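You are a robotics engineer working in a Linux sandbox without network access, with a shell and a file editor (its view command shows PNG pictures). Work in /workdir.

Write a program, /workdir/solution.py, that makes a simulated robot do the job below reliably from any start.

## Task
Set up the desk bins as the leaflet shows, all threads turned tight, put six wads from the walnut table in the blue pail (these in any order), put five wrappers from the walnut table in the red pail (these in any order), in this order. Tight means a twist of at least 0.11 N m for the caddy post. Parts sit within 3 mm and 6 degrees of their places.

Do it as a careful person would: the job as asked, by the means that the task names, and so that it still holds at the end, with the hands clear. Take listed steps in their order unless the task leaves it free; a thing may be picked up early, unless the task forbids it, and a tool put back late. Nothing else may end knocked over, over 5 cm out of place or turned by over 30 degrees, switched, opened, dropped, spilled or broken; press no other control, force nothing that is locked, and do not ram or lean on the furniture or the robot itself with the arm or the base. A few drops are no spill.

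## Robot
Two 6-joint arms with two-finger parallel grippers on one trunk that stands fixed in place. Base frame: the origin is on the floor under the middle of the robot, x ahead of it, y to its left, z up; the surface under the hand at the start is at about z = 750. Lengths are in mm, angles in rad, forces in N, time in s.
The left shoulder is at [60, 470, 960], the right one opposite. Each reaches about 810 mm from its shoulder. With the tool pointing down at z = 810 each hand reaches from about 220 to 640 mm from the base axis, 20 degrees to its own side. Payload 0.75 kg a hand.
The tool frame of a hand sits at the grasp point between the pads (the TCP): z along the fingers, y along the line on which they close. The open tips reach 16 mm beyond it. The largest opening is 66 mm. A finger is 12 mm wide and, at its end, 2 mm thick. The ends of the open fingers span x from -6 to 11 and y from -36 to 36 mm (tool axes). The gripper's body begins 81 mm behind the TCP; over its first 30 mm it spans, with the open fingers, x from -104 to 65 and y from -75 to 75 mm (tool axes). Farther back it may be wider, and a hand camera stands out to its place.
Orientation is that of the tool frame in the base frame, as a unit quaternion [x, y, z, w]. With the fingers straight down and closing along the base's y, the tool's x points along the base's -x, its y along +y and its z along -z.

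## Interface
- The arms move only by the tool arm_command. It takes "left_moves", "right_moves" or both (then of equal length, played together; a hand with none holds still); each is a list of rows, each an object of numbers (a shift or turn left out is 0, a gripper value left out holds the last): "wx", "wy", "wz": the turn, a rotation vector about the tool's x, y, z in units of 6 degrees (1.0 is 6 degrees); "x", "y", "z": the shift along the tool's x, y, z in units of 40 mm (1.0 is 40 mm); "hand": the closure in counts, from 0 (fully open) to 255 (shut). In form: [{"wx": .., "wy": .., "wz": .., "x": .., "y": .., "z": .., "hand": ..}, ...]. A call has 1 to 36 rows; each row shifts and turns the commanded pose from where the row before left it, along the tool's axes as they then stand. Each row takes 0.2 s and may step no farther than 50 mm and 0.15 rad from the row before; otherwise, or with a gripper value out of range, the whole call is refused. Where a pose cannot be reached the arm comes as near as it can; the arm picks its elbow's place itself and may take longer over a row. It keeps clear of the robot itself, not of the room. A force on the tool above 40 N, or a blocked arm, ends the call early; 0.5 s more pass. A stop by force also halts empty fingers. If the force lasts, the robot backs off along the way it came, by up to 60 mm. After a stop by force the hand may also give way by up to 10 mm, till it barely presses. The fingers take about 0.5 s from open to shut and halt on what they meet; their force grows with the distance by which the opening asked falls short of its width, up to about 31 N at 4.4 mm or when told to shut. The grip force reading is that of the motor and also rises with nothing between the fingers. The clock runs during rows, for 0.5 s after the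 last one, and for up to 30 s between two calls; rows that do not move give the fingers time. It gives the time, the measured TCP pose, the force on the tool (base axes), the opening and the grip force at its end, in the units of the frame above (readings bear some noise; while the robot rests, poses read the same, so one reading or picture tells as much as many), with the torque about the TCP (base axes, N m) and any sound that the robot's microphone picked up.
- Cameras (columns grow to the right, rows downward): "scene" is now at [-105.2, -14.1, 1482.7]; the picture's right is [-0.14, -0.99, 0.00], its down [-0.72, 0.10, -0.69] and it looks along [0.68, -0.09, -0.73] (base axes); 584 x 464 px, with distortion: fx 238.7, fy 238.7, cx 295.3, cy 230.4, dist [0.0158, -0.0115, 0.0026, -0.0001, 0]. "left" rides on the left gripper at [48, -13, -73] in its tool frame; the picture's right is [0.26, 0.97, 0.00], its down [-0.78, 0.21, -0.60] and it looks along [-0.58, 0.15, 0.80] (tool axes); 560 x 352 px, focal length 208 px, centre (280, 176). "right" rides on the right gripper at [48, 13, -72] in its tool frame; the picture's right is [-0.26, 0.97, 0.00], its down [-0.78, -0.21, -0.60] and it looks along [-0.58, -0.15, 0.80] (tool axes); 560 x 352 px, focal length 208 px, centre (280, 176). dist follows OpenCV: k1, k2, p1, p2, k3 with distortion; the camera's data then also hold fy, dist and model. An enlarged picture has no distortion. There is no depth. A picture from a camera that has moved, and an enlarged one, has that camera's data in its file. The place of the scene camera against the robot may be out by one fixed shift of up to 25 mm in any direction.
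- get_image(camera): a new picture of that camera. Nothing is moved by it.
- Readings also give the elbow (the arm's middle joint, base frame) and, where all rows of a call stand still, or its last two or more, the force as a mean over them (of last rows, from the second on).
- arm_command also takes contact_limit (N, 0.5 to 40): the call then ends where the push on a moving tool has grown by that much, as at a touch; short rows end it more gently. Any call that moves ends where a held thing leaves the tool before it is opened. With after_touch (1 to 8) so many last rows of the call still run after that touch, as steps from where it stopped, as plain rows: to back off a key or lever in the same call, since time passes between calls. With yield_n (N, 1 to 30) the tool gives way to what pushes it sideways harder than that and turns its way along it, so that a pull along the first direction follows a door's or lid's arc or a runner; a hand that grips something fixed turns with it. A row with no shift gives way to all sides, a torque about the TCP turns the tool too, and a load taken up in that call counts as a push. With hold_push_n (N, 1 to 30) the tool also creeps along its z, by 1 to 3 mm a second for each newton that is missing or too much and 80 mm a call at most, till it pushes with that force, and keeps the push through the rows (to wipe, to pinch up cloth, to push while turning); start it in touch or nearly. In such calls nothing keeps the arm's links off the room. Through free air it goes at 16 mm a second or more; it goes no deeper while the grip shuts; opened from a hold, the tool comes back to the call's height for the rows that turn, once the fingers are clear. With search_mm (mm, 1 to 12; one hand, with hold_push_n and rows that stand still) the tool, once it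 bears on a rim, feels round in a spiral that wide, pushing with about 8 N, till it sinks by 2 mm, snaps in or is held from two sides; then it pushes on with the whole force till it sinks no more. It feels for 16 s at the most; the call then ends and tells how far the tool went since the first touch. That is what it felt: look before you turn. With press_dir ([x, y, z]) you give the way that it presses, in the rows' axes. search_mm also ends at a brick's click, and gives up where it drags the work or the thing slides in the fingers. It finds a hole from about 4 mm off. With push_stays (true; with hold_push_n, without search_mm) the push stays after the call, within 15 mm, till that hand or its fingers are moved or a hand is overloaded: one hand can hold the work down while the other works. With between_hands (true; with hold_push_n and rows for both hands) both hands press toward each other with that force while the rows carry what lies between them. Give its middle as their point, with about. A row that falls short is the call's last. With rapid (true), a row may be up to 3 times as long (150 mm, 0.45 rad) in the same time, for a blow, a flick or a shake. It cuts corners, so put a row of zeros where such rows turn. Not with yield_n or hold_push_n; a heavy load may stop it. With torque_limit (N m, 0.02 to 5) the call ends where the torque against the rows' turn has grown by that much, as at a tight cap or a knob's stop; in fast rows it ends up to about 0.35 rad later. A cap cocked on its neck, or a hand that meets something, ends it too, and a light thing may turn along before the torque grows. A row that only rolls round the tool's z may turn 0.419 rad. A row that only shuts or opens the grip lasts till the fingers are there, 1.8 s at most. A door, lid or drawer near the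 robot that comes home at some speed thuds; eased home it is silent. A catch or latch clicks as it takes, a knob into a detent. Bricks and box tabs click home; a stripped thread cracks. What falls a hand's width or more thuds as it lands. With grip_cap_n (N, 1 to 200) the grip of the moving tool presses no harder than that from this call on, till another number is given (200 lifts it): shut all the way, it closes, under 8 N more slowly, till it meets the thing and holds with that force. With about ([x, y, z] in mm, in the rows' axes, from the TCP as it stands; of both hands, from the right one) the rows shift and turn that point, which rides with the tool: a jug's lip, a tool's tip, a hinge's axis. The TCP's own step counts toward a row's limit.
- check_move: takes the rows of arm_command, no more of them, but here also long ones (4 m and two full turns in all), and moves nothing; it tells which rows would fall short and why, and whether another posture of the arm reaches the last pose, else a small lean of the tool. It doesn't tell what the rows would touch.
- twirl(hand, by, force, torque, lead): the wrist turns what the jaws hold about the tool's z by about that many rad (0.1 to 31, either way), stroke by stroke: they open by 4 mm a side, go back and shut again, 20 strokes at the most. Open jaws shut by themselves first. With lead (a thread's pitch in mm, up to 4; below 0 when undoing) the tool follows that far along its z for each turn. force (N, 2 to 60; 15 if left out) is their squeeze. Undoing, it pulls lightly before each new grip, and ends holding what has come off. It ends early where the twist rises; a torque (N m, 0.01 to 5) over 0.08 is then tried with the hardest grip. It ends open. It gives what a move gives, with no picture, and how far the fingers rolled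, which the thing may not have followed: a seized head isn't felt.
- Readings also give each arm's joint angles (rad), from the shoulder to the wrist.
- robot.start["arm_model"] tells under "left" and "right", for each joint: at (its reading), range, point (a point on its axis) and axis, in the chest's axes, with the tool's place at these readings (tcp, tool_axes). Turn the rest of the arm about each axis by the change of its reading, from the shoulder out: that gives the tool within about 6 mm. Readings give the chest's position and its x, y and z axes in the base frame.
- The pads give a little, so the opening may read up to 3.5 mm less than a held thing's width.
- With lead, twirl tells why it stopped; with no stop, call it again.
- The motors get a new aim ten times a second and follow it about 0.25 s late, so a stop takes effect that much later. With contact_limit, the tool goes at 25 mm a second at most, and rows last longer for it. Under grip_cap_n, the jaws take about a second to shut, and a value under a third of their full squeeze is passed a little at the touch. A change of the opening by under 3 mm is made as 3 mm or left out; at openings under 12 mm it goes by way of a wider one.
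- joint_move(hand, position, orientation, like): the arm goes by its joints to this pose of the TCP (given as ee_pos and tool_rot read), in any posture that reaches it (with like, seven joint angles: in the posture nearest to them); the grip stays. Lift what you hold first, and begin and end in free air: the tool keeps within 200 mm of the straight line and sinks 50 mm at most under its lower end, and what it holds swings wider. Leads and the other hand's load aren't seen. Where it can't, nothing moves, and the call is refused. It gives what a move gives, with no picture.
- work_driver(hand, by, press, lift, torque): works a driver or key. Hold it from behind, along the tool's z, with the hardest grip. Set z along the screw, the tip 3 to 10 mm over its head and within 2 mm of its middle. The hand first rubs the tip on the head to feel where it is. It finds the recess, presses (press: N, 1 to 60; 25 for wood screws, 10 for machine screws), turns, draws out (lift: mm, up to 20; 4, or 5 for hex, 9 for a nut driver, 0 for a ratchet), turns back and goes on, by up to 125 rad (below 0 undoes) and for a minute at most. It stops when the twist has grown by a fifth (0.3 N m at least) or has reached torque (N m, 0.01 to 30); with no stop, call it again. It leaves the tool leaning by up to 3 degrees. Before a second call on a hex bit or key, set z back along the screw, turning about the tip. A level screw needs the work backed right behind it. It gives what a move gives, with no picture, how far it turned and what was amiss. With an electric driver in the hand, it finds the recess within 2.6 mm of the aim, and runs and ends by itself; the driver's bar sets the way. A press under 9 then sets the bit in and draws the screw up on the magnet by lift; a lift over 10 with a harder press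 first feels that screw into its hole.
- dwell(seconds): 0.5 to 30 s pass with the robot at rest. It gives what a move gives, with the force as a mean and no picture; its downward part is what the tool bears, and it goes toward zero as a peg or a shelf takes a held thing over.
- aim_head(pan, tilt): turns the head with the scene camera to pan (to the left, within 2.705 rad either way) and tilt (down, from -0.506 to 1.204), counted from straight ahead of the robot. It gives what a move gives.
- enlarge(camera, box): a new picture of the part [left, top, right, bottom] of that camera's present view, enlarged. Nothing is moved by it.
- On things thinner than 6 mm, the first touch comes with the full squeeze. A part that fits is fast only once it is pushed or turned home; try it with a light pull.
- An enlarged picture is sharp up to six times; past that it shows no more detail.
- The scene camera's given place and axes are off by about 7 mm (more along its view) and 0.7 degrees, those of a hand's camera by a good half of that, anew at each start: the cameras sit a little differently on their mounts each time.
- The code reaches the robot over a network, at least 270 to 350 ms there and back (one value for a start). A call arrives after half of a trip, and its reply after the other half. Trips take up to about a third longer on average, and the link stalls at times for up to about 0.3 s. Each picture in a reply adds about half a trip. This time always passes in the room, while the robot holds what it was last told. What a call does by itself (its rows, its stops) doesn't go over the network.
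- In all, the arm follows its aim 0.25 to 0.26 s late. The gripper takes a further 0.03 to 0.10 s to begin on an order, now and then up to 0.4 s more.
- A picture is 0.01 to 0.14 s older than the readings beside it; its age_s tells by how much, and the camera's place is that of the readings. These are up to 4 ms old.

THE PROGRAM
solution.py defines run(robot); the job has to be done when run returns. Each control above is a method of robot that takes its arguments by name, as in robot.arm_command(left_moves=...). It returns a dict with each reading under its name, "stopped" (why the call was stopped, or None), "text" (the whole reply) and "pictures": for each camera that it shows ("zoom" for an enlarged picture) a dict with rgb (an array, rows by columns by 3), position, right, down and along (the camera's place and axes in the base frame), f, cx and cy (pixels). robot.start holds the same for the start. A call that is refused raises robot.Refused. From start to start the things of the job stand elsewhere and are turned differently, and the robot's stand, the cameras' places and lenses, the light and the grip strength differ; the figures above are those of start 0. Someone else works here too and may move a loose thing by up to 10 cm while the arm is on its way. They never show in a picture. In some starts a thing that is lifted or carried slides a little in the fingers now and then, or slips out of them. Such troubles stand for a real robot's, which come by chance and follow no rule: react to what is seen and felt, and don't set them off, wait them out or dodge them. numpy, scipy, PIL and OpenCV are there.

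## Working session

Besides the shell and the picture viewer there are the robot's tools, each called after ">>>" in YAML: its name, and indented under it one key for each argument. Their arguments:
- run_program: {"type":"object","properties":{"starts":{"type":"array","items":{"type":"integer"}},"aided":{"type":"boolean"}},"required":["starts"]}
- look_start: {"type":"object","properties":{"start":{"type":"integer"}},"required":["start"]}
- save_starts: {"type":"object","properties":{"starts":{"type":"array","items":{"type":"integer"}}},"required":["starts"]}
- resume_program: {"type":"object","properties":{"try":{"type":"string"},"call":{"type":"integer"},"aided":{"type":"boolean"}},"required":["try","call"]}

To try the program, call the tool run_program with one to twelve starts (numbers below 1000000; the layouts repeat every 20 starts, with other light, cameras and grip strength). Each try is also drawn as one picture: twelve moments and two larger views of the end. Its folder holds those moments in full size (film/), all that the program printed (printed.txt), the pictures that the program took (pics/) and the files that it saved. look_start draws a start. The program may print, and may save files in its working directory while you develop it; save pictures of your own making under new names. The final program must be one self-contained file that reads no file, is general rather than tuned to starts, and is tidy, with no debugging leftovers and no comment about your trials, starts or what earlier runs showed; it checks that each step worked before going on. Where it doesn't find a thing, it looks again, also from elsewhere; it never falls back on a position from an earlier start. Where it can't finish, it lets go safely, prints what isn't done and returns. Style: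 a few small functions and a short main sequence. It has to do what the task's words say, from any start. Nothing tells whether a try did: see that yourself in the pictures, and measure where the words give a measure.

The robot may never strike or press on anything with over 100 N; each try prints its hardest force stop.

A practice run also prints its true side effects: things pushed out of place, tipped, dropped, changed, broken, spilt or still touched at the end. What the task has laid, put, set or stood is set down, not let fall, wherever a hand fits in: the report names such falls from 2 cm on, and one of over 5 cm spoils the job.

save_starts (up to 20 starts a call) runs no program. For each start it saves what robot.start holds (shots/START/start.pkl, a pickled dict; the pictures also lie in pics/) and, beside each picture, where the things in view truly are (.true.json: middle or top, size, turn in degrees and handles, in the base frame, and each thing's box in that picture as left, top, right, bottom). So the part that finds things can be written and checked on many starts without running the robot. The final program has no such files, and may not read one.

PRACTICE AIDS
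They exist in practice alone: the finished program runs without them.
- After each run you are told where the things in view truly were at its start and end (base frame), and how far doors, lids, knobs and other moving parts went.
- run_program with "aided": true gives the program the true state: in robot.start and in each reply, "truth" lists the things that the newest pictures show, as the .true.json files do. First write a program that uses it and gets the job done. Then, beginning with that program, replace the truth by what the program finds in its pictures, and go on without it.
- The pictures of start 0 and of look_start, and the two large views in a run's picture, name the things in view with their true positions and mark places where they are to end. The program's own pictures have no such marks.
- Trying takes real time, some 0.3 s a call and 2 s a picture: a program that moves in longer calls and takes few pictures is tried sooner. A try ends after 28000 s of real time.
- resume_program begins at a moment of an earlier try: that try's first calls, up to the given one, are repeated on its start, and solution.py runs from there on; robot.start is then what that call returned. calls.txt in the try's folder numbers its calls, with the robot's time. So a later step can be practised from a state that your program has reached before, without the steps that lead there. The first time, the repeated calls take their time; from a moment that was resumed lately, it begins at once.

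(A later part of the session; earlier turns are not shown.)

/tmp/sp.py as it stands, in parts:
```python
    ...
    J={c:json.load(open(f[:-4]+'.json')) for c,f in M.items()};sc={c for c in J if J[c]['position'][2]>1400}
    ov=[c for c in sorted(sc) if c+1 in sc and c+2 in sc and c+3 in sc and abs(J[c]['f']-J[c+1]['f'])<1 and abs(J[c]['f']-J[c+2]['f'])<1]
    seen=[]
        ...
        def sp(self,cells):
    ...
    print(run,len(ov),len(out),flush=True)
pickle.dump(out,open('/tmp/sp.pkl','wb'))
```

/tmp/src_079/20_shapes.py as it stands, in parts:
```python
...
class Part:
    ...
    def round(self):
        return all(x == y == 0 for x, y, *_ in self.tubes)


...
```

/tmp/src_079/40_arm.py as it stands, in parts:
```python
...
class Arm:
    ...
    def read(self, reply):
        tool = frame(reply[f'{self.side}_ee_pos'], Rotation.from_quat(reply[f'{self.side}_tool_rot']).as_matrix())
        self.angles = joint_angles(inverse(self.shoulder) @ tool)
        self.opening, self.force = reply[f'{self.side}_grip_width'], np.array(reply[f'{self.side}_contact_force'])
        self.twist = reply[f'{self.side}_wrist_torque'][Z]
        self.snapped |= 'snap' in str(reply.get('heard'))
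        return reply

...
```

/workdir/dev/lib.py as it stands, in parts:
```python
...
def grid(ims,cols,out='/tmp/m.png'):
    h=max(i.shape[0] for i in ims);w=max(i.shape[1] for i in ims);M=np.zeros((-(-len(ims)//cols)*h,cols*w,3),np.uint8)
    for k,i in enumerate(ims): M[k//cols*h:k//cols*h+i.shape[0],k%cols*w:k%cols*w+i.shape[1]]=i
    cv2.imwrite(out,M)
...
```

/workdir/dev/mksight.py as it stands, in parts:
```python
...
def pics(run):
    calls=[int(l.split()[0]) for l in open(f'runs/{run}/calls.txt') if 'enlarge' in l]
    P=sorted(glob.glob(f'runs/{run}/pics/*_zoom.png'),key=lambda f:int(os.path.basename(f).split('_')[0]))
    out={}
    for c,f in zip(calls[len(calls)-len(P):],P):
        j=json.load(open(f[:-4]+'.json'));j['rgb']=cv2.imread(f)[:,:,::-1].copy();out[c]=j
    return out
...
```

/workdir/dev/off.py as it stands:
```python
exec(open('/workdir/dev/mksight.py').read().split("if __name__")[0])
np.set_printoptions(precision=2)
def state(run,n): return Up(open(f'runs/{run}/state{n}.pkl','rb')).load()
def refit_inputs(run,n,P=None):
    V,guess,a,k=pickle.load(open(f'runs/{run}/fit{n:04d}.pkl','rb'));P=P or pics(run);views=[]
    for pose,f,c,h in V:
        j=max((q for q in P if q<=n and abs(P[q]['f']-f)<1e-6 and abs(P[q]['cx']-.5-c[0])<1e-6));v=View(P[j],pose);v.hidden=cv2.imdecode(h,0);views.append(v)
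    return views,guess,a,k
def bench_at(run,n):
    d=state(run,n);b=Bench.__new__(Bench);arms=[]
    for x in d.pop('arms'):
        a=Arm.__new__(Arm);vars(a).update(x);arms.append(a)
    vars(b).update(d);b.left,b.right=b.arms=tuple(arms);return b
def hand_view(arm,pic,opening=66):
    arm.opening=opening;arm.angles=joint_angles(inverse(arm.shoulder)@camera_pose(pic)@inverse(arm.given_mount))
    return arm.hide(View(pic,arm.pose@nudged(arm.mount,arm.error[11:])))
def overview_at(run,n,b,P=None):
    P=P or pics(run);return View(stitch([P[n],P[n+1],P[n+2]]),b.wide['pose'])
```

```bash
cd /workdir && python3 - <<'EOF'
exec(open('/workdir/dev/off.py').read())
P=pics('079_start103')
for c in range(906,913):
    if c in P: print(c,P[c]['position'],P[c]['f'],P[c]['rgb'].shape)
b=bench_at('079_start103',981);print(len(b.mounted),b.mounted)
EOF
```

```text
906 [-107.0, -0.1, 1478.9] 757.9 (462, 584, 3)
907 [-107.0, -0.1, 1478.9] 759.2 (462, 584, 3)
908 [-107.0, -0.1, 1478.9] 757.9 (462, 584, 3)
909 [-107.0, -0.1, 1478.9] 1440.2 (462, 584, 3)
910 [-107.0, -0.1, 1478.9] 1446.2 (462, 584, 3)
912 [363.9, 366.9, 910.2] 362.2 (352, 560, 3)
8 {Part(name='knob', pieces=[Piece(colour='orange', corners=array([[20.  ,  0.  , 18.  ],
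       [19.92,  1.74, 18.  ],
       [19.7 ,  3.47, 18.  ],
       ...,
       [ 3.86, -1.04, 34.  ],
       [ 3.94, -0.69, 34.  ],
       [ 3.98, -0.35, 34.  ]], shape=(360, 3)), window=None, hole=False), Piece(colour='orange', corners=array([[ 14.  ,   0.  ,   0.  ],
       [ 13.95,   1.22,   0.  ],
       [ 13.79,   2.43,   0.  ],
       [ 13.52,   3.62,   0.  ],
       [ 13.16,   4.79,   0.  ],
       [ 12.69,   5.92,   0.  ],
       [ 12.12,   7.  ,   0.  ],
       [ 11.47,   8.03,   0.  ],
       [ 10.72,   9.  ,   0.  ],
       [  9.9 ,   9.9 ,   0.  ],
       [  9.  ,  10.72,   0.  ],
       [  8.03,  11.47,   0.  ],
       [  7.  ,  12.12,   0.  ],
       [  5.92,  12.69,   0.  ],
       [  4.79,  13.16,   0.  ],
       [  3.62,  13.52,   0.  ],
       [  2.43,  13.79,   0.  ],
       [  1.22,  13.95,   0.  ],
       [  0.  ,  14.  ,   0.  ],
       [ -1.22,  13.95,   0.  ],
       [ -2.43,  13.79,   0.  ],
       [ -3.62,  13.52,   0.  ],
       [ -4.79,  13.16,   0.  ],
       [ -5.92,  12.69,   0.  ],
       [ -7.  ,  12.12,   0.  ],
       [ -8.03,  11.47,   0.  ],
       [ -9.  ,  10.72,   0.  ],
       [ -9.9 ,   9.9 ,   0.  ],
       [-10.72,   9.  ,   0.  ],
       [-11.47,   8.03,   0.  ],
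       [-12.12,   7.  ,   0.  ],
       [-12.69,   5.92,   0.  ],
       [-13.16,   4.79,   0.  ],
       [-13.52,   3.62,   0.  ],
       [-13.79,   2.43,   0.  ],
       [-13.95,   1.22,   0.  ],
       [-14.  ,   0.  ,   0.  ],
       [-13.95,  -1.22,   0.  ],
       [-13.79,  -2.43,   0.  ],
       [-13.52,  -3.62,   0.  ],
       [-13.16,  -4.79,   0.  ],
       [-12.69,  -5.92,   0.  ],
       [-12.12,  -7.  ,   0.  ],
       [-11.47,  -8.03,   0.  ],
       [-10.72,  -9.  ,   0.  ],
       [ -9.9 ,  -9.9 ,   0.  ],
       [ -9.  , -10.72,   0.  ],
       [ -8.03, -11.47,   0.  ],
       [ -7.  , -12.12,   0.  ],
       [ -5.92, -12.69,   0.  ],
       [ -4.79, -13.16,   0.  ],
       [ -3.62, -13.52,   0.  ],
       [ -2.43, -13.79,   0.  ],
       [ -1.22, -13.95,   0.  ],
       [ -0.  , -14.  ,   0.  ],
       [  1.22, -13.95,   0.  ],
       [  2.43, -13.79,   0.  ],
       [  3.62, -13.52,   0.  ],
       [  4.79, -13.16,   0.  ],
       [  5.92, -12.69,   0.  ],
       [  7.  , -12.12,   0.  ],
       [  8.03, -11.47,   0.  ],
       [  9.  , -10.72,   0.  ],
       [  9.9 ,  -9.9 ,   0.  ],
       [ 10.72,  -9.  ,   0.  ],
       [ 11.47,  -8.03,   0.  ],
       [ 12.12,  -7.  ,   0.  ],
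       [ 12.69,  -5.92,   0.  ],
       [ 13.16,  -4.79,   0.  ],
       [ 13.52,  -3.62,   0.  ],
       [ 13.79,  -2.43,   0.  ],
       [ 13.95,  -1.22,   0.  ],
       [ 14.  ,   0.  ,  18.  ],
       [ 13.95,   1.22,  18.  ],
       [ 13.79,   2.43,  18.  ],
       [ 13.52,   3.62,  18.  ],
       [ 13.16,   4.79,  18.  ],
       [ 12.69,   5.92,  18.  ],
       [ 12.12,   7.  ,  18.  ],
       [ 11.47,   8.03,  18.  ],
       [ 10.72,   9.  ,  18.  ],
       [  9.9 ,   9.9 ,  18.  ],
       [  9.  ,  10.72,  18.  ],
       [  8.03,  11.47,  18.  ],
       [  7.  ,  12.12,  18.  ],
       [  5.92,  12.69,  18.  ],
       [  4.79,  13.16,  18.  ],
       [  3.62,  13.52,  18.  ],
       [  2.43,  13.79,  18.  ],
       [  1.22,  13.95,  18.  ],
       [  0.  ,  14.  ,  18.  ],
       [ -1.22,  13.95,  18.  ],
       [ -2.43,  13.79,  18.  ],
       [ -3.62,  13.52,  18.  ],
       [ -4.79,  13.16,  18.  ],
       [ -5.92,  12.69,  18.  ],
       [ -7.  ,  12.12,  18.  ],
       [ -8.03,  11.47,  18.  ],
       [ -9.  ,  10.72,  18.  ],
       [ -9.9 ,   9.9 ,  18.  ],
       [-10.72,   9.  ,  18.  ],
       [-11.47,   8.03,  18.  ],
       [-12.12,   7.  ,  18.  ],
       [-12.69,   5.92,  18.  ],
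       [-13.16,   4.79,  18.  ],
       [-13.52,   3.62,  18.  ],
       [-13.79,   2.43,  18.  ],
       [-13.95,   1.22,  18.  ],
       [-14.  ,   0.  ,  18.  ],
       [-13.95,  -1.22,  18.  ],
       [-13.79,  -2.43,  18.  ],
       [-13.52,  -3.62,  18.  ],
       [-13.16,  -4.79,  18.  ],
       [-12.69,  -5.92,  18.  ],
       [-12.12,  -7.  ,  18.  ],
       [-11.47,  -8.03,  18.  ],
       [-10.72,  -9.  ,  18.  ],
       [ -9.9 ,  -9.9 ,  18.  ],
       [ -9.  , -10.72,  18.  ],
       [ -8.03, -11.47,  18.  ],
       [ -7.  , -12.12,  18.  ],
       [ -5.92, -12.69,  18.  ],
       [ -4.79, -13.16,  18.  ],
       [ -3.62, -13.52,  18.  ],
       [ -2.43, -13.79,  18.  ],
       [ -1.22, -13.95,  18.  ],
       [ -0.  , -14.  ,  18.  ],
       [  1.22, -13.95,  18.  ],
       [  2.43, -13.79,  18.  ],
       [  3.62, -13.52,  18.  ],
       [  4.79, -13.16,  18.  ],
       [  5.92, -12.69,  18.  ],
       [  7.  , -12.12,  18.  ],
       [  8.03, -11.47,  18.  ],
       [  9.  , -10.72,  18.  ],
       [  9.9 ,  -9.9 ,  18.  ],
       [ 10.72,  -9.  ,  18.  ],
       [ 11.47,  -8.03,  18.  ],
       [ 12.12,  -7.  ,  18.  ],
       [ 12.69,  -5.92,  18.  ],
       [ 13.16,  -4.79,  18.  ],
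       [ 13.52,  -3.62,  18.  ],
       [ 13.79,  -2.43,  18.  ],
       [ 13.95,  -1.22,  18.  ]]), window=None, hole=False)], tubes=[(0, 0, 0, 14, 0, 18), (0, 0, 0, 20, 18, 34)], radius=20, height=34, sunk=0.0, yaws=(0.0,)), Part(name='blue pail', pieces=[Piece(colour='blue', corners=array([[ 46.  ,   0.  ,   0.  ],
       [ 45.82,   4.01,   0.  ],
       [ 45.3 ,   7.99,   0.  ],
       [ 44.43,  11.91,   0.  ],
       [ 43.23,  15.73,   0.  ],
       [ 41.69,  19.44,   0.  ],
       [ 39.84,  23.  ,   0.  ],
       [ 37.68,  26.38,   0.  ],
       [ 35.24,  29.57,   0.  ],
       [ 32.53,  32.53,   0.  ],
       [ 29.57,  35.24,   0.  ],
       [ 26.38,  37.68,   0.  ],
       [ 23.  ,  39.84,   0.  ],
       [ 19.44,  41.69,   0.  ],
       [ 15.73,  43.23,   0.  ],
       [ 11.91,  44.43,   0.  ],
       [  7.99,  45.3 ,   0.  ],
       [  4.01,  45.82,   0.  ],
       [  0.  ,  46.  ,   0.  ],
       [ -4.01,  45.82,   0.  ],
       [ -7.99,  45.3 ,   0.  ],
       [-11.91,  44.43,   0.  ],
       [-15.73,  43.23,   0.  ],
       [-19.44,  41.69,   0.  ],
       [-23.  ,  39.84,   0.  ],
       [-26.38,  37.68,   0.  ],
       [-29.57,  35.24,   0.  ],
       [-32.53,  32.53,   0.  ],
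       [-35.24,  29.57,   0.  ],
       [-37.68,  26.38,   0.  ],
       [-39.84,  23.  ,   0.  ],
       [-41.69,  19.44,   0.  ],
       [-43.23,  15.73,   0.  ],
       [-44.43,  11.91,   0.  ],
       [-45.3 ,   7.99,   0.  ],
       [-45.82,   4.01,   0.  ],
       [-46.  ,   0.  ,   0.  ],
       [-45.82,  -4.01,   0.  ],
       [-45.3 ,  -7.99,   0.  ],
       [-44.43, -11.91,   0.  ],
       [-43.23, -15.73,   0.  ],
       [-41.69, -19.44,   0.  ],
       [-39.84, -23.  ,   0.  ],
       [-37.68, -26.38,   0.  ],
       [-35.24, -29.57,   0.  ],
       [-32.53, -32.53,   0.  ],
       [-29.57, -35.24,   0.  ],
       [-26.38, -37.68,   0.  ],
       [-23.  , -39.84,   0.  ],
       [-19.44, -41.69,   0.  ],
       [-15.73, -43.23,   0.  ],
       [-11.91, -44.43,   0.  ],
       [ -7.99, -45.3 ,   0.  ],
       [ -4.01, -45.82,   0.  ],
       [ -0.  , -46.  ,   0.  ],
       [  4.01, -45.82,   0.  ],
       [  7.99, -45.3 ,   0.  ],
       [ 11.91, -44.43,   0.  ],
       [ 15.73, -43.23,   0.  ],
       [ 19.44, -41.69,   0.  ],
       [ 23.  , -39.84,   0.  ],
       [ 26.38, -37.68,   0.  ],
       [ 29.57, -35.24,   0.  ],
       [ 32.53, -32.53,   0.  ],
       [ 35.24, -29.57,   0.  ],
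       [ 37.68, -26.38,   0.  ],
       [ 39.84, -23.  ,   0.  ],
       [ 41.69, -19.44,   0.  ],
       [ 43.23, -15.73,   0.  ],
       [ 44.43, -11.91,   0.  ],
       [ 45.3 ,  -7.99,   0.  ],
       [ 45.82,  -4.01,   0.  ],
       [ 49.  ,   0.  ,   2.7 ],
       [ 48.81,   4.27,   2.7 ],
       [ 48.26,   8.51,   2.7 ],
       [ 47.33,  12.68,   2.7 ],
       [ 46.04,  16.76,   2.7 ],
       [ 44.41,  20.71,   2.7 ],
       [ 42.44,  24.5 ,   2.7 ],
       [ 40.14,  28.11,   2.7 ],
       [ 37.54,  31.5 ,   2.7 ],
       [ 34.65,  34.65,   2.7 ],
       [ 31.5 ,  37.54,   2.7 ],
       [ 28.11,  40.14,   2.7 ],
       [ 24.5 ,  42.44,   2.7 ],
       [ 20.71,  44.41,   2.7 ],
       [ 16.76,  46.04,   2.7 ],
       [ 12.68,  47.33,   2.7 ],
       [  8.51,  48.26,   2.7 ],
       [  4.27,  48.81,   2.7 ],
       [  0.  ,  49.  ,   2.7 ],
       [ -4.27,  48.81,   2.7 ],
       [ -8.51,  48.26,   2.7 ],
       [-12.68,  47.33,   2.7 ],
       [-16.76,  46.04,   2.7 ],
       [-20.71,  44.41,   2.7 ],
       [-24.5 ,  42.44,   2.7 ],
       [-28.11,  40.14,   2.7 ],
       [-31.5 ,  37.54,   2.7 ],
       [-34.65,  34.65,   2.7 ],
       [-37.54,  31.5 ,   2.7 ],
       [-40.14,  28.11,   2.7 ],
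       [-42.44,  24.5 ,   2.7 ],
       [-44.41,  20.71,   2.7 ],
       [-46.04,  16.76,   2.7 ],
       [-47.33,  12.68,   2.7 ],
       [-48.26,   8.51,   2.7 ],
       [-48.81,   4.27,   2.7 ],
       [-49.  ,   0.  ,   2.7 ],
       [-48.81,  -4.27,   2.7 ],
       [-48.26,  -8.51,   2.7 ],
       [-47.33, -12.68,   2.7 ],
       [-46.04, -16.76,   2.7 ],
       [-44.41, -20.71,   2.7 ],
       [-42.44, -24.5 ,   2.7 ],
       [-40.14, -28.11,   2.7 ],
       [-37.54, -31.5 ,   2.7 ],
       [-34.65, -34.65,   2.7 ],
       [-31.5 , -37.54,   2.7 ],
       [-28.11, -40.14,   2.7 ],
       [-24.5 , -42.44,   2.7 ],
       [-20.71, -44.41,   2.7 ],
       [-16.76, -46.04,   2.7 ],
       [-12.68, -47.33,   2.7 ],
       [ -8.51, -48.26,   2.7 ],
       [ -4.27, -48.81,   2.7 ],
       [ -0.  , -49.  ,   2.7 ],
       [  4.27, -48.81,   2.7 ],
       [  8.51, -48.26,   2.7 ],
       [ 12.68, -47.33,   2.7 ],
       [ 16.76, -46.04,   2.7 ],
       [ 20.71, -44.41,   2.7 ],
       [ 24.5 , -42.44,   2.7 ],
       [ 28.11, -40.14,   2.7 ],
       [ 31.5 , -37.54,   2.7 ],
       [ 34.65, -34.65,   2.7 ],
       [ 37.54, -31.5 ,   2.7 ],
       [ 40.14, -28.11,   2.7 ],
       [ 42.44, -24.5 ,   2.7 ],
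       [ 44.41, -20.71,   2.7 ],
       [ 46.04, -16.76,   2.7 ],
       [ 47.33, -12.68,   2.7 ],
       [ 48.26,  -8.51,   2.7 ],
       [ 48.81,  -4.27,   2.7 ],
       [ 58.  ,   0.  , 120.  ],
       [ 57.78,   5.06, 120.  ],
       [ 57.12,  10.07, 120.  ],
       [ 56.02,  15.01, 120.  ],
       [ 54.5 ,  19.84, 120.  ],
       [ 52.57,  24.51, 120.  ],
       [ 50.23,  29.  , 120.  ],
       [ 47.51,  33.27, 120.  ],
       [ 44.43,  37.28, 120.  ],
       [ 41.01,  41.01, 120.  ],
       [ 37.28,  44.43, 120.  ],
       [ 33.27,  47.51, 120.  ],
       [ 29.  ,  50.23, 120.  ],
       [ 24.51,  52.57, 120.  ],
       [ 19.84,  54.5 , 120.  ],
       [ 15.01,  56.02, 120.  ],
       [ 10.07,  57.12, 120.  ],
       [  5.06,  57.78, 120.  ],
       [  0.  ,  58.  , 120.  ],
       [ -5.06,  57.78, 120.  ],
       [-10.07,  57.12, 120.  ],
       [-15.01,  56.02, 120.  ],
       [-19.84,  54.5 , 120.  ],
       [-24.51,  52.57, 120.  ],
       [-29.  ,  50.23, 120.  ],
       [-33.27,  47.51, 120.  ],
       [-37.28,  44.43, 120.  ],
       [-41.01,  41.01, 120.  ],
       [-44.43,  37.28, 120.  ],
       [-47.51,  33.27, 120.  ],
       [-50.23,  29.  , 120.  ],
       [-52.57,  24.51, 120.  ],
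       [-54.5 ,  19.84, 120.  ],
       [-56.02,  15.01, 120.  ],
       [-57.12,  10.07, 120.  ],
       [-57.78,   5.06, 120.  ],
       [-58.  ,   0.  , 120.  ],
       [-57.78,  -5.06, 120.  ],
       [-57.12, -10.07, 120.  ],
       [-56.02, -15.01, 120.  ],
       [-54.5 , -19.84, 120.  ],
       [-52.57, -24.51, 120.  ],
       [-50.23, -29.  , 120.  ],
       [-47.51, -33.27, 120.  ],
       [-44.43, -37.28, 120.  ],
       [-41.01, -41.01, 120.  ],
       [-37.28, -44.43, 120.  ],
       [-33.27, -47.51, 120.  ],
       [-29.  , -50.23, 120.  ],
       [-24.51, -52.57, 120.  ],
       [-19.84, -54.5 , 120.  ],
       [-15.01, -56.02, 120.  ],
       [-10.07, -57.12, 120.  ],
       [ -5.06, -57.78, 120.  ],
       [ -0.  , -58.  , 120.  ],
       [  5.06, -57.78, 120.  ],
       [ 10.07, -57.12, 120.  ],
       [ 15.01, -56.02, 120.  ],
       [ 19.84, -54.5 , 120.  ],
       [ 24.51, -52.57, 120.  ],
       [ 29.  , -50.23, 120.  ],
       [ 33.27, -47.51, 120.  ],
       [ 37.28, -44.43, 120.  ],
       [ 41.01, -41.01, 120.  ],
       [ 44.43, -37.28, 120.  ],
       [ 47.51, -33.27, 120.  ],
       [ 50.23, -29.  , 120.  ],
       [ 52.57, -24.51, 120.  ],
       [ 54.5 , -19.84, 120.  ],
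       [ 56.02, -15.01, 120.  ],
       [ 57.12, -10.07, 120.  ],
       [ 57.78,  -5.06, 120.  ]]), window=None, hole=False)], tubes=[(0, 0, 50.5, 2, 0, 45), (0, 0, 53.5, 2, 45, 85), (0, 0, 56.2, 1.8, 85, 120)], radius=58, height=120, sunk=0.0, yaws=(0.0,)), Part(name='green ring', pieces=[Piece(colour='green', corners=array([[ 62.8 ,   0.  ,   0.  ],
       [ 62.56,   5.47,   0.  ],
       [ 61.85,  10.91,   0.  ],
       [ 60.66,  16.25,   0.  ],
       [ 59.01,  21.48,   0.  ],
       [ 56.92,  26.54,   0.  ],
       [ 54.39,  31.4 ,   0.  ],
       [ 51.44,  36.02,   0.  ],
       [ 48.11,  40.37,   0.  ],
       [ 44.41,  44.41,   0.  ],
       [ 40.37,  48.11,   0.  ],
       [ 36.02,  51.44,   0.  ],
       [ 31.4 ,  54.39,   0.  ],
       [ 26.54,  56.92,   0.  ],
       [ 21.48,  59.01,   0.  ],
       [ 16.25,  60.66,   0.  ],
       [ 10.91,  61.85,   0.  ],
       [  5.47,  62.56,   0.  ],
       [  0.  ,  62.8 ,   0.  ],
       [ -5.47,  62.56,   0.  ],
       [-10.91,  61.85,   0.  ],
       [-16.25,  60.66,   0.  ],
       [-21.48,  59.01,   0.  ],
       [-26.54,  56.92,   0.  ],
       [-31.4 ,  54.39,   0.  ],
       [-36.02,  51.44,   0.  ],
       [-40.37,  48.11,   0.  ],
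       [-44.41,  44.41,   0.  ],
       [-48.11,  40.37,   0.  ],
       [-51.44,  36.02,   0.  ],
       [-54.39,  31.4 ,   0.  ],
       [-56.92,  26.54,   0.  ],
       [-59.01,  21.48,   0.  ],
       [-60.66,  16.25,   0.  ],
       [-61.85,  10.91,   0.  ],
       [-62.56,   5.47,   0.  ],
       [-62.8 ,   0.  ,   0.  ],
       [-62.56,  -5.47,   0.  ],
       [-61.85, -10.91,   0.  ],
       [-60.66, -16.25,   0.  ],
       [-59.01, -21.48,   0.  ],
       [-56.92, -26.54,   0.  ],
       [-54.39, -31.4 ,   0.  ],
       [-51.44, -36.02,   0.  ],
       [-48.11, -40.37,   0.  ],
       [-44.41, -44.41,   0.  ],
       [-40.37, -48.11,   0.  ],
       [-36.02, -51.44,   0.  ],
       [-31.4 , -54.39,   0.  ],
       [-26.54, -56.92,   0.  ],
       [-21.48, -59.01,   0.  ],
       [-16.25, -60.66,   0.  ],
       [-10.91, -61.85,   0.  ],
       [ -5.47, -62.56,   0.  ],
       [ -0.  , -62.8 ,   0.  ],
       [  5.47, -62.56,   0.  ],
       [ 10.91, -61.85,   0.  ],
       [ 16.25, -60.66,   0.  ],
       [ 21.48, -59.01,   0.  ],
       [ 26.54, -56.92,   0.  ],
       [ 31.4 , -54.39,   0.  ],
       [ 36.02, -51.44,   0.  ],
       [ 40.37, -48.11,   0.  ],
       [ 44.41, -44.41,   0.  ],
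< truncated lines 435-1161 >
...14,   2.7 ],
       [ 31.5 , -37.54,   2.7 ],
       [ 34.65, -34.65,   2.7 ],
       [ 37.54, -31.5 ,   2.7 ],
       [ 40.14, -28.11,   2.7 ],
       [ 42.44, -24.5 ,   2.7 ],
       [ 44.41, -20.71,   2.7 ],
       [ 46.04, -16.76,   2.7 ],
       [ 47.33, -12.68,   2.7 ],
       [ 48.26,  -8.51,   2.7 ],
       [ 48.81,  -4.27,   2.7 ],
       [ 58.  ,   0.  , 120.  ],
       [ 57.78,   5.06, 120.  ],
       [ 57.12,  10.07, 120.  ],
       [ 56.02,  15.01, 120.  ],
       [ 54.5 ,  19.84, 120.  ],
       [ 52.57,  24.51, 120.  ],
       [ 50.23,  29.  , 120.  ],
       [ 47.51,  33.27, 120.  ],
       [ 44.43,  37.28, 120.  ],
       [ 41.01,  41.01, 120.  ],
       [ 37.28,  44.43, 120.  ],
       [ 33.27,  47.51, 120.  ],
       [ 29.  ,  50.23, 120.  ],
       [ 24.51,  52.57, 120.  ],
       [ 19.84,  54.5 , 120.  ],
       [ 15.01,  56.02, 120.  ],
       [ 10.07,  57.12, 120.  ],
       [  5.06,  57.78, 120.  ],
       [  0.  ,  58.  , 120.  ],
       [ -5.06,  57.78, 120.  ],
       [-10.07,  57.12, 120.  ],
       [-15.01,  56.02, 120.  ],
       [-19.84,  54.5 , 120.  ],
       [-24.51,  52.57, 120.  ],
       [-29.  ,  50.23, 120.  ],
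       [-33.27,  47.51, 120.  ],
       [-37.28,  44.43, 120.  ],
       [-41.01,  41.01, 120.  ],
       [-44.43,  37.28, 120.  ],
       [-47.51,  33.27, 120.  ],
       [-50.23,  29.  , 120.  ],
       [-52.57,  24.51, 120.  ],
       [-54.5 ,  19.84, 120.  ],
       [-56.02,  15.01, 120.  ],
       [-57.12,  10.07, 120.  ],
       [-57.78,   5.06, 120.  ],
       [-58.  ,   0.  , 120.  ],
       [-57.78,  -5.06, 120.  ],
       [-57.12, -10.07, 120.  ],
       [-56.02, -15.01, 120.  ],
       [-54.5 , -19.84, 120.  ],
       [-52.57, -24.51, 120.  ],
       [-50.23, -29.  , 120.  ],
       [-47.51, -33.27, 120.  ],
       [-44.43, -37.28, 120.  ],
       [-41.01, -41.01, 120.  ],
       [-37.28, -44.43, 120.  ],
       [-33.27, -47.51, 120.  ],
       [-29.  , -50.23, 120.  ],
       [-24.51, -52.57, 120.  ],
       [-19.84, -54.5 , 120.  ],
       [-15.01, -56.02, 120.  ],
       [-10.07, -57.12, 120.  ],
       [ -5.06, -57.78, 120.  ],
       [ -0.  , -58.  , 120.  ],
       [  5.06, -57.78, 120.  ],
       [ 10.07, -57.12, 120.  ],
       [ 15.01, -56.02, 120.  ],
       [ 19.84, -54.5 , 120.  ],
       [ 24.51, -52.57, 120.  ],
       [ 29.  , -50.23, 120.  ],
       [ 33.27, -47.51, 120.  ],
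       [ 37.28, -44.43, 120.  ],
       [ 41.01, -41.01, 120.  ],
       [ 44.43, -37.28, 120.  ],
       [ 47.51, -33.27, 120.  ],
       [ 50.23, -29.  , 120.  ],
       [ 52.57, -24.51, 120.  ],
       [ 54.5 , -19.84, 120.  ],
       [ 56.02, -15.01, 120.  ],
       [ 57.12, -10.07, 120.  ],
       [ 57.78,  -5.06, 120.  ]]), window=None, hole=False)], tubes=[(0, 0, 50.5, 2, 0, 45), (0, 0, 53.5, 2, 45, 85), (0, 0, 56.2, 1.8, 85, 120)], radius=58, height=120, sunk=0.0, yaws=(0.0,)), Part(name='yellow ring', pieces=[Piece(colour='yellow', corners=array([[ 62.8 ,   0.  ,   0.  ],
       [ 62.56,   5.47,   0.  ],
       [ 61.85,  10.91,   0.  ],
       [ 60.66,  16.25,   0.  ],
       [ 59.01,  21.48,   0.  ],
       [ 56.92,  26.54,   0.  ],
       [ 54.39,  31.4 ,   0.  ],
       [ 51.44,  36.02,   0.  ],
       [ 48.11,  40.37,   0.  ],
       [ 44.41,  44.41,   0.  ],
       [ 40.37,  48.11,   0.  ],
       [ 36.02,  51.44,   0.  ],
       [ 31.4 ,  54.39,   0.  ],
       [ 26.54,  56.92,   0.  ],
       [ 21.48,  59.01,   0.  ],
       [ 16.25,  60.66,   0.  ],
       [ 10.91,  61.85,   0.  ],
       [  5.47,  62.56,   0.  ],
       [  0.  ,  62.8 ,   0.  ],
       [ -5.47,  62.56,   0.  ],
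       [-10.91,  61.85,   0.  ],
       [-16.25,  60.66,   0.  ],
       [-21.48,  59.01,   0.  ],
       [-26.54,  56.92,   0.  ],
       [-31.4 ,  54.39,   0.  ],
       [-36.02,  51.44,   0.  ],
       [-40.37,  48.11,   0.  ],
       [-44.41,  44.41,   0.  ],
       [-48.11,  40.37,   0.  ],
       [-51.44,  36.02,   0.  ],
       [-54.39,  31.4 ,   0.  ],
       [-56.92,  26.54,   0.  ],
       [-59.01,  21.48,   0.  ],
       [-60.66,  16.25,   0.  ],
       [-61.85,  10.91,   0.  ],
       [-62.56,   5.47,   0.  ],
       [-62.8 ,   0.  ,   0.  ],
       [-62.56,  -5.47,   0.  ],
       [-61.85, -10.91,   0.  ],
       [-60.66, -16.25,   0.  ],
       [-59.01, -21.48,   0.  ],
       [-56.92, -26.54,   0.  ],
       [-54.39, -31.4 ,   0.  ],
       [-51.44, -36.02,   0.  ],
       [-48.11, -40.37,   0.  ],
       [-44.41, -44.41,   0.  ],
       [-40.37, -48.11,   0.  ],
       [-36.02, -51.44,   0.  ],
       [-31.4 , -54.39,   0.  ],
       [-26.54, -56.92,   0.  ],
       [-21.48, -59.01,   0.  ],
       [-16.25, -60.66,   0.  ],
       [-10.91, -61.85,   0.  ],
       [ -5.47, -62.56,   0.  ],
       [ -0.  , -62.8 ,   0.  ],
       [  5.47, -62.56,   0.  ],
       [ 10.91, -61.85,   0.  ],
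       [ 16.25, -60.66,   0.  ],
       [ 21.48, -59.01,   0.  ],
       [ 26.54, -56.92,   0.  ],
       [ 31.4 , -54.39,   0.  ],
       [ 36.02, -51.44,   0.  ],
       [ 40.37, -48.11,   0.  ],
       [ 44.41, -44.41,   0.  ],
       [ 48.11, -40.37,   0.  ],
       [ 51.44, -36.02,   0.  ],
       [ 54.39, -31.4 ,   0.  ],
       [ 56.92, -26.54,   0.  ],
       [ 59.01, -21.48,   0.  ],
       [ 60.66, -16.25,   0.  ],
       [ 61.85, -10.91,   0.  ],
       [ 62.56,  -5.47,   0.  ],
       [ 62.8 ,   0.  ,  10.3 ],
       [ 62.56,   5.47,  10.3 ],
       [ 61.85,  10.91,  10.3 ],
       [ 60.66,  16.25,  10.3 ],
       [ 59.01,  21.48,  10.3 ],
       [ 56.92,  26.54,  10.3 ],
       [ 54.39,  31.4 ,  10.3 ],
       [ 51.44,  36.02,  10.3 ],
       [ 48.11,  40.37,  10.3 ],
       [ 44.41,  44.41,  10.3 ],
       [ 40.37,  48.11,  10.3 ],
       [ 36.02,  51.44,  10.3 ],
       [ 31.4 ,  54.39,  10.3 ],
       [ 26.54,  56.92,  10.3 ],
       [ 21.48,  59.01,  10.3 ],
       [ 16.25,  60.66,  10.3 ],
       [ 10.91,  61.85,  10.3 ],
       [  5.47,  62.56,  10.3 ],
       [  0.  ,  62.8 ,  10.3 ],
       [ -5.47,  62.56,  10.3 ],
       [-10.91,  61.85,  10.3 ],
       [-16.25,  60.66,  10.3 ],
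       [-21.48,  59.01,  10.3 ],
       [-26.54,  56.92,  10.3 ],
       [-31.4 ,  54.39,  10.3 ],
       [-36.02,  51.44,  10.3 ],
       [-40.37,  48.11,  10.3 ],
       [-44.41,  44.41,  10.3 ],
       [-48.11,  40.37,  10.3 ],
       [-51.44,  36.02,  10.3 ],
       [-54.39,  31.4 ,  10.3 ],
       [-56.92,  26.54,  10.3 ],
       [-59.01,  21.48,  10.3 ],
       [-60.66,  16.25,  10.3 ],
       [-61.85,  10.91,  10.3 ],
       [-62.56,   5.47,  10.3 ],
       [-62.8 ,   0.  ,  10.3 ],
       [-62.56,  -5.47,  10.3 ],
       [-61.85, -10.91,  10.3 ],
       [-60.66, -16.25,  10.3 ],
       [-59.01, -21.48,  10.3 ],
       [-56.92, -26.54,  10.3 ],
       [-54.39, -31.4 ,  10.3 ],
       [-51.44, -36.02,  10.3 ],
       [-48.11, -40.37,  10.3 ],
       [-44.41, -44.41,  10.3 ],
       [-40.37, -48.11,  10.3 ],
       [-36.02, -51.44,  10.3 ],
       [-31.4 , -54.39,  10.3 ],
       [-26.54, -56.92,  10.3 ],
       [-21.48, -59.01,  10.3 ],
       [-16.25, -60.66,  10.3 ],
       [-10.91, -61.85,  10.3 ],
       [ -5.47, -62.56,  10.3 ],
       [ -0.  , -62.8 ,  10.3 ],
       [  5.47, -62.56,  10.3 ],
       [ 10.91, -61.85,  10.3 ],
       [ 16.25, -60.66,  10.3 ],
       [ 21.48, -59.01,  10.3 ],
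       [ 26.54, -56.92,  10.3 ],
       [ 31.4 , -54.39,  10.3 ],
       [ 36.02, -51.44,  10.3 ],
       [ 40.37, -48.11,  10.3 ],
       [ 44.41, -44.41,  10.3 ],
       [ 48.11, -40.37,  10.3 ],
       [ 51.44, -36.02,  10.3 ],
       [ 54.39, -31.4 ,  10.3 ],
       [ 56.92, -26.54,  10.3 ],
       [ 59.01, -21.48,  10.3 ],
       [ 60.66, -16.25,  10.3 ],
       [ 61.85, -10.91,  10.3 ],
       [ 62.56,  -5.47,  10.3 ],
       [ 61.  ,   0.  ,  15.5 ],
       [ 60.77,   5.32,  15.5 ],
       [ 60.07,  10.59,  15.5 ],
       [ 58.92,  15.79,  15.5 ],
       [ 57.32,  20.86,  15.5 ],
       [ 55.28,  25.78,  15.5 ],
       [ 52.83,  30.5 ,  15.5 ],
       [ 49.97,  34.99,  15.5 ],
       [ 46.73,  39.21,  15.5 ],
       [ 43.13,  43.13,  15.5 ],
       [ 39.21,  46.73,  15.5 ],
       [ 34.99,  49.97,  15.5 ],
       [ 30.5 ,  52.83,  15.5 ],
       [ 25.78,  55.28,  15.5 ],
       [ 20.86,  57.32,  15.5 ],
       [ 15.79,  58.92,  15.5 ],
       [ 10.59,  60.07,  15.5 ],
       [  5.32,  60.77,  15.5 ],
       [  0.  ,  61.  ,  15.5 ],
       [ -5.32,  60.77,  15.5 ],
       [-10.59,  60.07,  15.5 ],
       [-15.79,  58.92,  15.5 ],
       [-20.86,  57.32,  15.5 ],
       [-25.78,  55.28,  15.5 ],
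       [-30.5 ,  52.83,  15.5 ],
       [-34.99,  49.97,  15.5 ],
       [-39.21,  46.73,  15.5 ],
       [-43.13,  43.13,  15.5 ],
       [-46.73,  39.21,  15.5 ],
       [-49.97,  34.99,  15.5 ],
       [-52.83,  30.5 ,  15.5 ],
       [-55.28,  25.78,  15.5 ],
       [-57.32,  20.86,  15.5 ],
       [-58.92,  15.79,  15.5 ],
       [-60.07,  10.59,  15.5 ],
       [-60.77,   5.32,  15.5 ],
       [-61.  ,   0.  ,  15.5 ],
       [-60.77,  -5.32,  15.5 ],
       [-60.07, -10.59,  15.5 ],
       [-58.92, -15.79,  15.5 ],
       [-57.32, -20.86,  15.5 ],
       [-55.28, -25.78,  15.5 ],
       [-52.83, -30.5 ,  15.5 ],
       [-49.97, -34.99,  15.5 ],
       [-46.73, -39.21,  15.5 ],
       [-43.13, -43.13,  15.5 ],
       [-39.21, -46.73,  15.5 ],
       [-34.99, -49.97,  15.5 ],
       [-30.5 , -52.83,  15.5 ],
       [-25.78, -55.28,  15.5 ],
       [-20.86, -57.32,  15.5 ],
       [-15.79, -58.92,  15.5 ],
       [-10.59, -60.07,  15.5 ],
       [ -5.32, -60.77,  15.5 ],
       [ -0.  , -61.  ,  15.5 ],
       [  5.32, -60.77,  15.5 ],
       [ 10.59, -60.07,  15.5 ],
       [ 15.79, -58.92,  15.5 ],
       [ 20.86, -57.32,  15.5 ],
       [ 25.78, -55.28,  15.5 ],
       [ 30.5 , -52.83,  15.5 ],
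       [ 34.99, -49.97,  15.5 ],
       [ 39.21, -46.73,  15.5 ],
       [ 43.13, -43.13,  15.5 ],
       [ 46.73, -39.21,  15.5 ],
       [ 49.97, -34.99,  15.5 ],
       [ 52.83, -30.5 ,  15.5 ],
       [ 55.28, -25.78,  15.5 ],
       [ 57.32, -20.86,  15.5 ],
       [ 58.92, -15.79,  15.5 ],
       [ 60.07, -10.59,  15.5 ],
       [ 60.77,  -5.32,  15.5 ]]), window=None, hole=False), Piece(colour='yellow', corners=array([[ 52.4 ,   0.  ,  15.  ],
       [ 52.2 ,   4.57,  15.  ],
       [ 51.6 ,   9.1 ,  15.  ],
       [ 50.61,  13.56,  15.  ],
       [ 49.24,  17.92,  15.  ],
       [ 47.49,  22.15,  15.  ],
       [ 45.38,  26.2 ,  15.  ],
       [ 42.92,  30.06,  15.  ],
       [ 40.14,  33.68,  15.  ],
       [ 37.05,  37.05,  15.  ],
       [ 33.68,  40.14,  15.  ],
       [ 30.06,  42.92,  15.  ],
       [ 26.2 ,  45.38,  15.  ],
       [ 22.15,  47.49,  15.  ],
       [ 17.92,  49.24,  15.  ],
       [ 13.56,  50.61,  15.  ],
       [  9.1 ,  51.6 ,  15.  ],
       [  4.57,  52.2 ,  15.  ],
       [  0.  ,  52.4 ,  15.  ],
       [ -4.57,  52.2 ,  15.  ],
       [ -9.1 ,  51.6 ,  15.  ],
       [-13.56,  50.61,  15.  ],
       [-17.92,  49.24,  15.  ],
       [-22.15,  47.49,  15.  ],
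       [-26.2 ,  45.38,  15.  ],
       [-30.06,  42.92,  15.  ],
       [-33.68,  40.14,  15.  ],
       [-37.05,  37.05,  15.  ],
       [-40.14,  33.68,  15.  ],
       [-42.92,  30.06,  15.  ],
       [-45.38,  26.2 ,  15.  ],
       [-47.49,  22.15,  15.  ],
       [-49.24,  17.92,  15.  ],
       [-50.61,  13.56,  15.  ],
       [-51.6 ,   9.1 ,  15.  ],
       [-52.2 ,   4.57,  15.  ],
       [-52.4 ,   0.  ,  15.  ],
       [-52.2 ,  -4.57,  15.  ],
       [-51.6 ,  -9.1 ,  15.  ],
       [-50.61, -13.56,  15.  ],
       [-49.24, -17.92,  15.  ],
       [-47.49, -22.15,  15.  ],
       [-45.38, -26.2 ,  15.  ],
       [-42.92, -30.06,  15.  ],
       [-40.14, -33.68,  15.  ],
       [-37.05, -37.05,  15.  ],
       [-33.68, -40.14,  15.  ],
       [-30.06, -42.92,  15.  ],
       [-26.2 , -45.38,  15.  ],
       [-22.15, -47.49,  15.  ],
       [-17.92, -49.24,  15.  ],
       [-13.56, -50.61,  15.  ],
       [ -9.1 , -51.6 ,  15.  ],
       [ -4.57, -52.2 ,  15.  ],
       [ -0.  , -52.4 ,  15.  ],
       [  4.57, -52.2 ,  15.  ],
       [  9.1 , -51.6 ,  15.  ],
       [ 13.56, -50.61,  15.  ],
       [ 17.92, -49.24,  15.  ],
       [ 22.15, -47.49,  15.  ],
       [ 26.2 , -45.38,  15.  ],
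       [ 30.06, -42.92,  15.  ],
       [ 33.68, -40.14,  15.  ],
       [ 37.05, -37.05,  15.  ],
       [ 40.14, -33.68,  15.  ],
       [ 42.92, -30.06,  15.  ],
       [ 45.38, -26.2 ,  15.  ],
       [ 47.49, -22.15,  15.  ],
       [ 49.24, -17.92,  15.  ],
       [ 50.61, -13.56,  15.  ],
       [ 51.6 ,  -9.1 ,  15.  ],
       [ 52.2 ,  -4.57,  15.  ]]), window=array([[ 58.  ,   0.  ,   0.  ],
       [ 57.78,   5.06,   0.  ],
       [ 57.12,  10.07,   0.  ],
       [ 56.02,  15.01,   0.  ],
       [ 54.5 ,  19.84,   0.  ],
       [ 52.57,  24.51,   0.  ],
       [ 50.23,  29.  ,   0.  ],
       [ 47.51,  33.27,   0.  ],
       [ 44.43,  37.28,   0.  ],
       [ 41.01,  41.01,   0.  ],
       [ 37.28,  44.43,   0.  ],
       [ 33.27,  47.51,   0.  ],
       [ 29.  ,  50.23,   0.  ],
       [ 24.51,  52.57,   0.  ],
       [ 19.84,  54.5 ,   0.  ],
       [ 15.01,  56.02,   0.  ],
       [ 10.07,  57.12,   0.  ],
       [  5.06,  57.78,   0.  ],
       [  0.  ,  58.  ,   0.  ],
       [ -5.06,  57.78,   0.  ],
       [-10.07,  57.12,   0.  ],
       [-15.01,  56.02,   0.  ],
       [-19.84,  54.5 ,   0.  ],
       [-24.51,  52.57,   0.  ],
       [-29.  ,  50.23,   0.  ],
       [-33.27,  47.51,   0.  ],
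       [-37.28,  44.43,   0.  ],
       [-41.01,  41.01,   0.  ],
       [-44.43,  37.28,   0.  ],
       [-47.51,  33.27,   0.  ],
       [-50.23,  29.  ,   0.  ],
       [-52.57,  24.51,   0.  ],
       [-54.5 ,  19.84,   0.  ],
       [-56.02,  15.01,   0.  ],
       [-57.12,  10.07,   0.  ],
       [-57.78,   5.06,   0.  ],
       [-58.  ,   0.  ,   0.  ],
       [-57.78,  -5.06,   0.  ],
       [-57.12, -10.07,   0.  ],
       [-56.02, -15.01,   0.  ],
       [-54.5 , -19.84,   0.  ],
       [-52.57, -24.51,   0.  ],
       [-50.23, -29.  ,   0.  ],
       [-47.51, -33.27,   0.  ],
       [-44.43, -37.28,   0.  ],
       [-41.01, -41.01,   0.  ],
       [-37.28, -44.43,   0.  ],
       [-33.27, -47.51,   0.  ],
       [-29.  , -50.23,   0.  ],
       [-24.51, -52.57,   0.  ],
       [-19.84, -54.5 ,   0.  ],
       [-15.01, -56.02,   0.  ],
       [-10.07, -57.12,   0.  ],
       [ -5.06, -57.78,   0.  ],
       [ -0.  , -58.  ,   0.  ],
       [  5.06, -57.78,   0.  ],
       [ 10.07, -57.12,   0.  ],
       [ 15.01, -56.02,   0.  ],
       [ 19.84, -54.5 ,   0.  ],
       [ 24.51, -52.57,   0.  ],
       [ 29.  , -50.23,   0.  ],
       [ 33.27, -47.51,   0.  ],
       [ 37.28, -44.43,   0.  ],
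       [ 41.01, -41.01,   0.  ],
       [ 44.43, -37.28,   0.  ],
       [ 47.51, -33.27,   0.  ],
       [ 50.23, -29.  ,   0.  ],
       [ 52.57, -24.51,   0.  ],
       [ 54.5 , -19.84,   0.  ],
       [ 56.02, -15.01,   0.  ],
       [ 57.12, -10.07,   0.  ],
       [ 57.78,  -5.06,   0.  ]]), hole=True)], tubes=[(0, 0, 57.7, 5.3, 0, 16)], radius=63, height=16, sunk=0.0, yaws=(0.0,))}
```

```bash
cd /workdir && sed -i "s/J\[c+1\]\['f'\])<1 /J[c+1]['f'])<4 /; s/J\[c+2\]\['f'\])<1\]/J[c+2]['f'])<4]/" /tmp/sp.py && python3 /tmp/sp.py 2>&1 | tail -2 | cut -c1-300 && cat > /tmp/sp2.py <<'EOF'
exec(open('/workdir/dev/off.py').read())
D=pickle.load(open('/tmp/sp.pkl','rb'))
for nm,sel in (('wrapper',[d for d in D if d[6]>.22]),('wad',[d for d in D if d[6]<=.22 and d[5]<45])):
    A=np.array([d[3:6] for d in sel]);print(nm,len(sel),np.percentile(A,[1,10,50,90,97,100],axis=0).T.round(0).tolist())
A=np.array([(d[3]*d[6],*d[9]) for d in D if d[6]>.22]);print('yellow',np.percentile(A,[1,10,50,90,97,100],axis=0).T.round(0).tolist())
ims=[]
for d in sorted([d for d in D if (d[7]>1 or d[3]>2450 or d[5]>21) and d[5]<45],key=lambda d:d[3]):
    im=np.ascontiguousarray(d[8]);cv2.putText(im,f'{d[0][9:]}:{d[1]} n{d[7]}',(2,12),0,.4,(255,255,255),1);cv2.putText(im,f'{d[3]:.0f} {d[4]:.0f} {d[5]:.0f} y{d[3]*d[6]:.0f}',(2,144),0,.4,(0,255,0),1);ims.append(im)
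print(len(ims));grid(ims[-48:],8)
EOF
python3 /tmp/sp2.py | cut -c1-400
```

```text
079_start117 19 475
079_start99 19 490
wrapper 237 [[2403.0, 2737.0, 3154.0, 4394.0, 4675.0, 11626.0], [11.0, 12.0, 13.0, 15.0, 17.0, 31.0], [17.0, 18.0, 21.0, 24.0, 24.0, 45.0]]
wad 192 [[632.0, 1198.0, 2464.0, 2888.0, 3362.0, 5364.0], [3.0, 5.0, 12.0, 14.0, 15.0, 17.0], [11.0, 15.0, 17.0, 27.0, 36.0, 42.0]]
yellow [[1362.0, 1679.0, 2156.0, 2627.0, 2784.0, 4257.0], [8.0, 11.0, 12.0, 13.0, 13.0, 16.0], [12.0, 13.0, 16.0, 21.0, 21.0, 42.0]]
349
```

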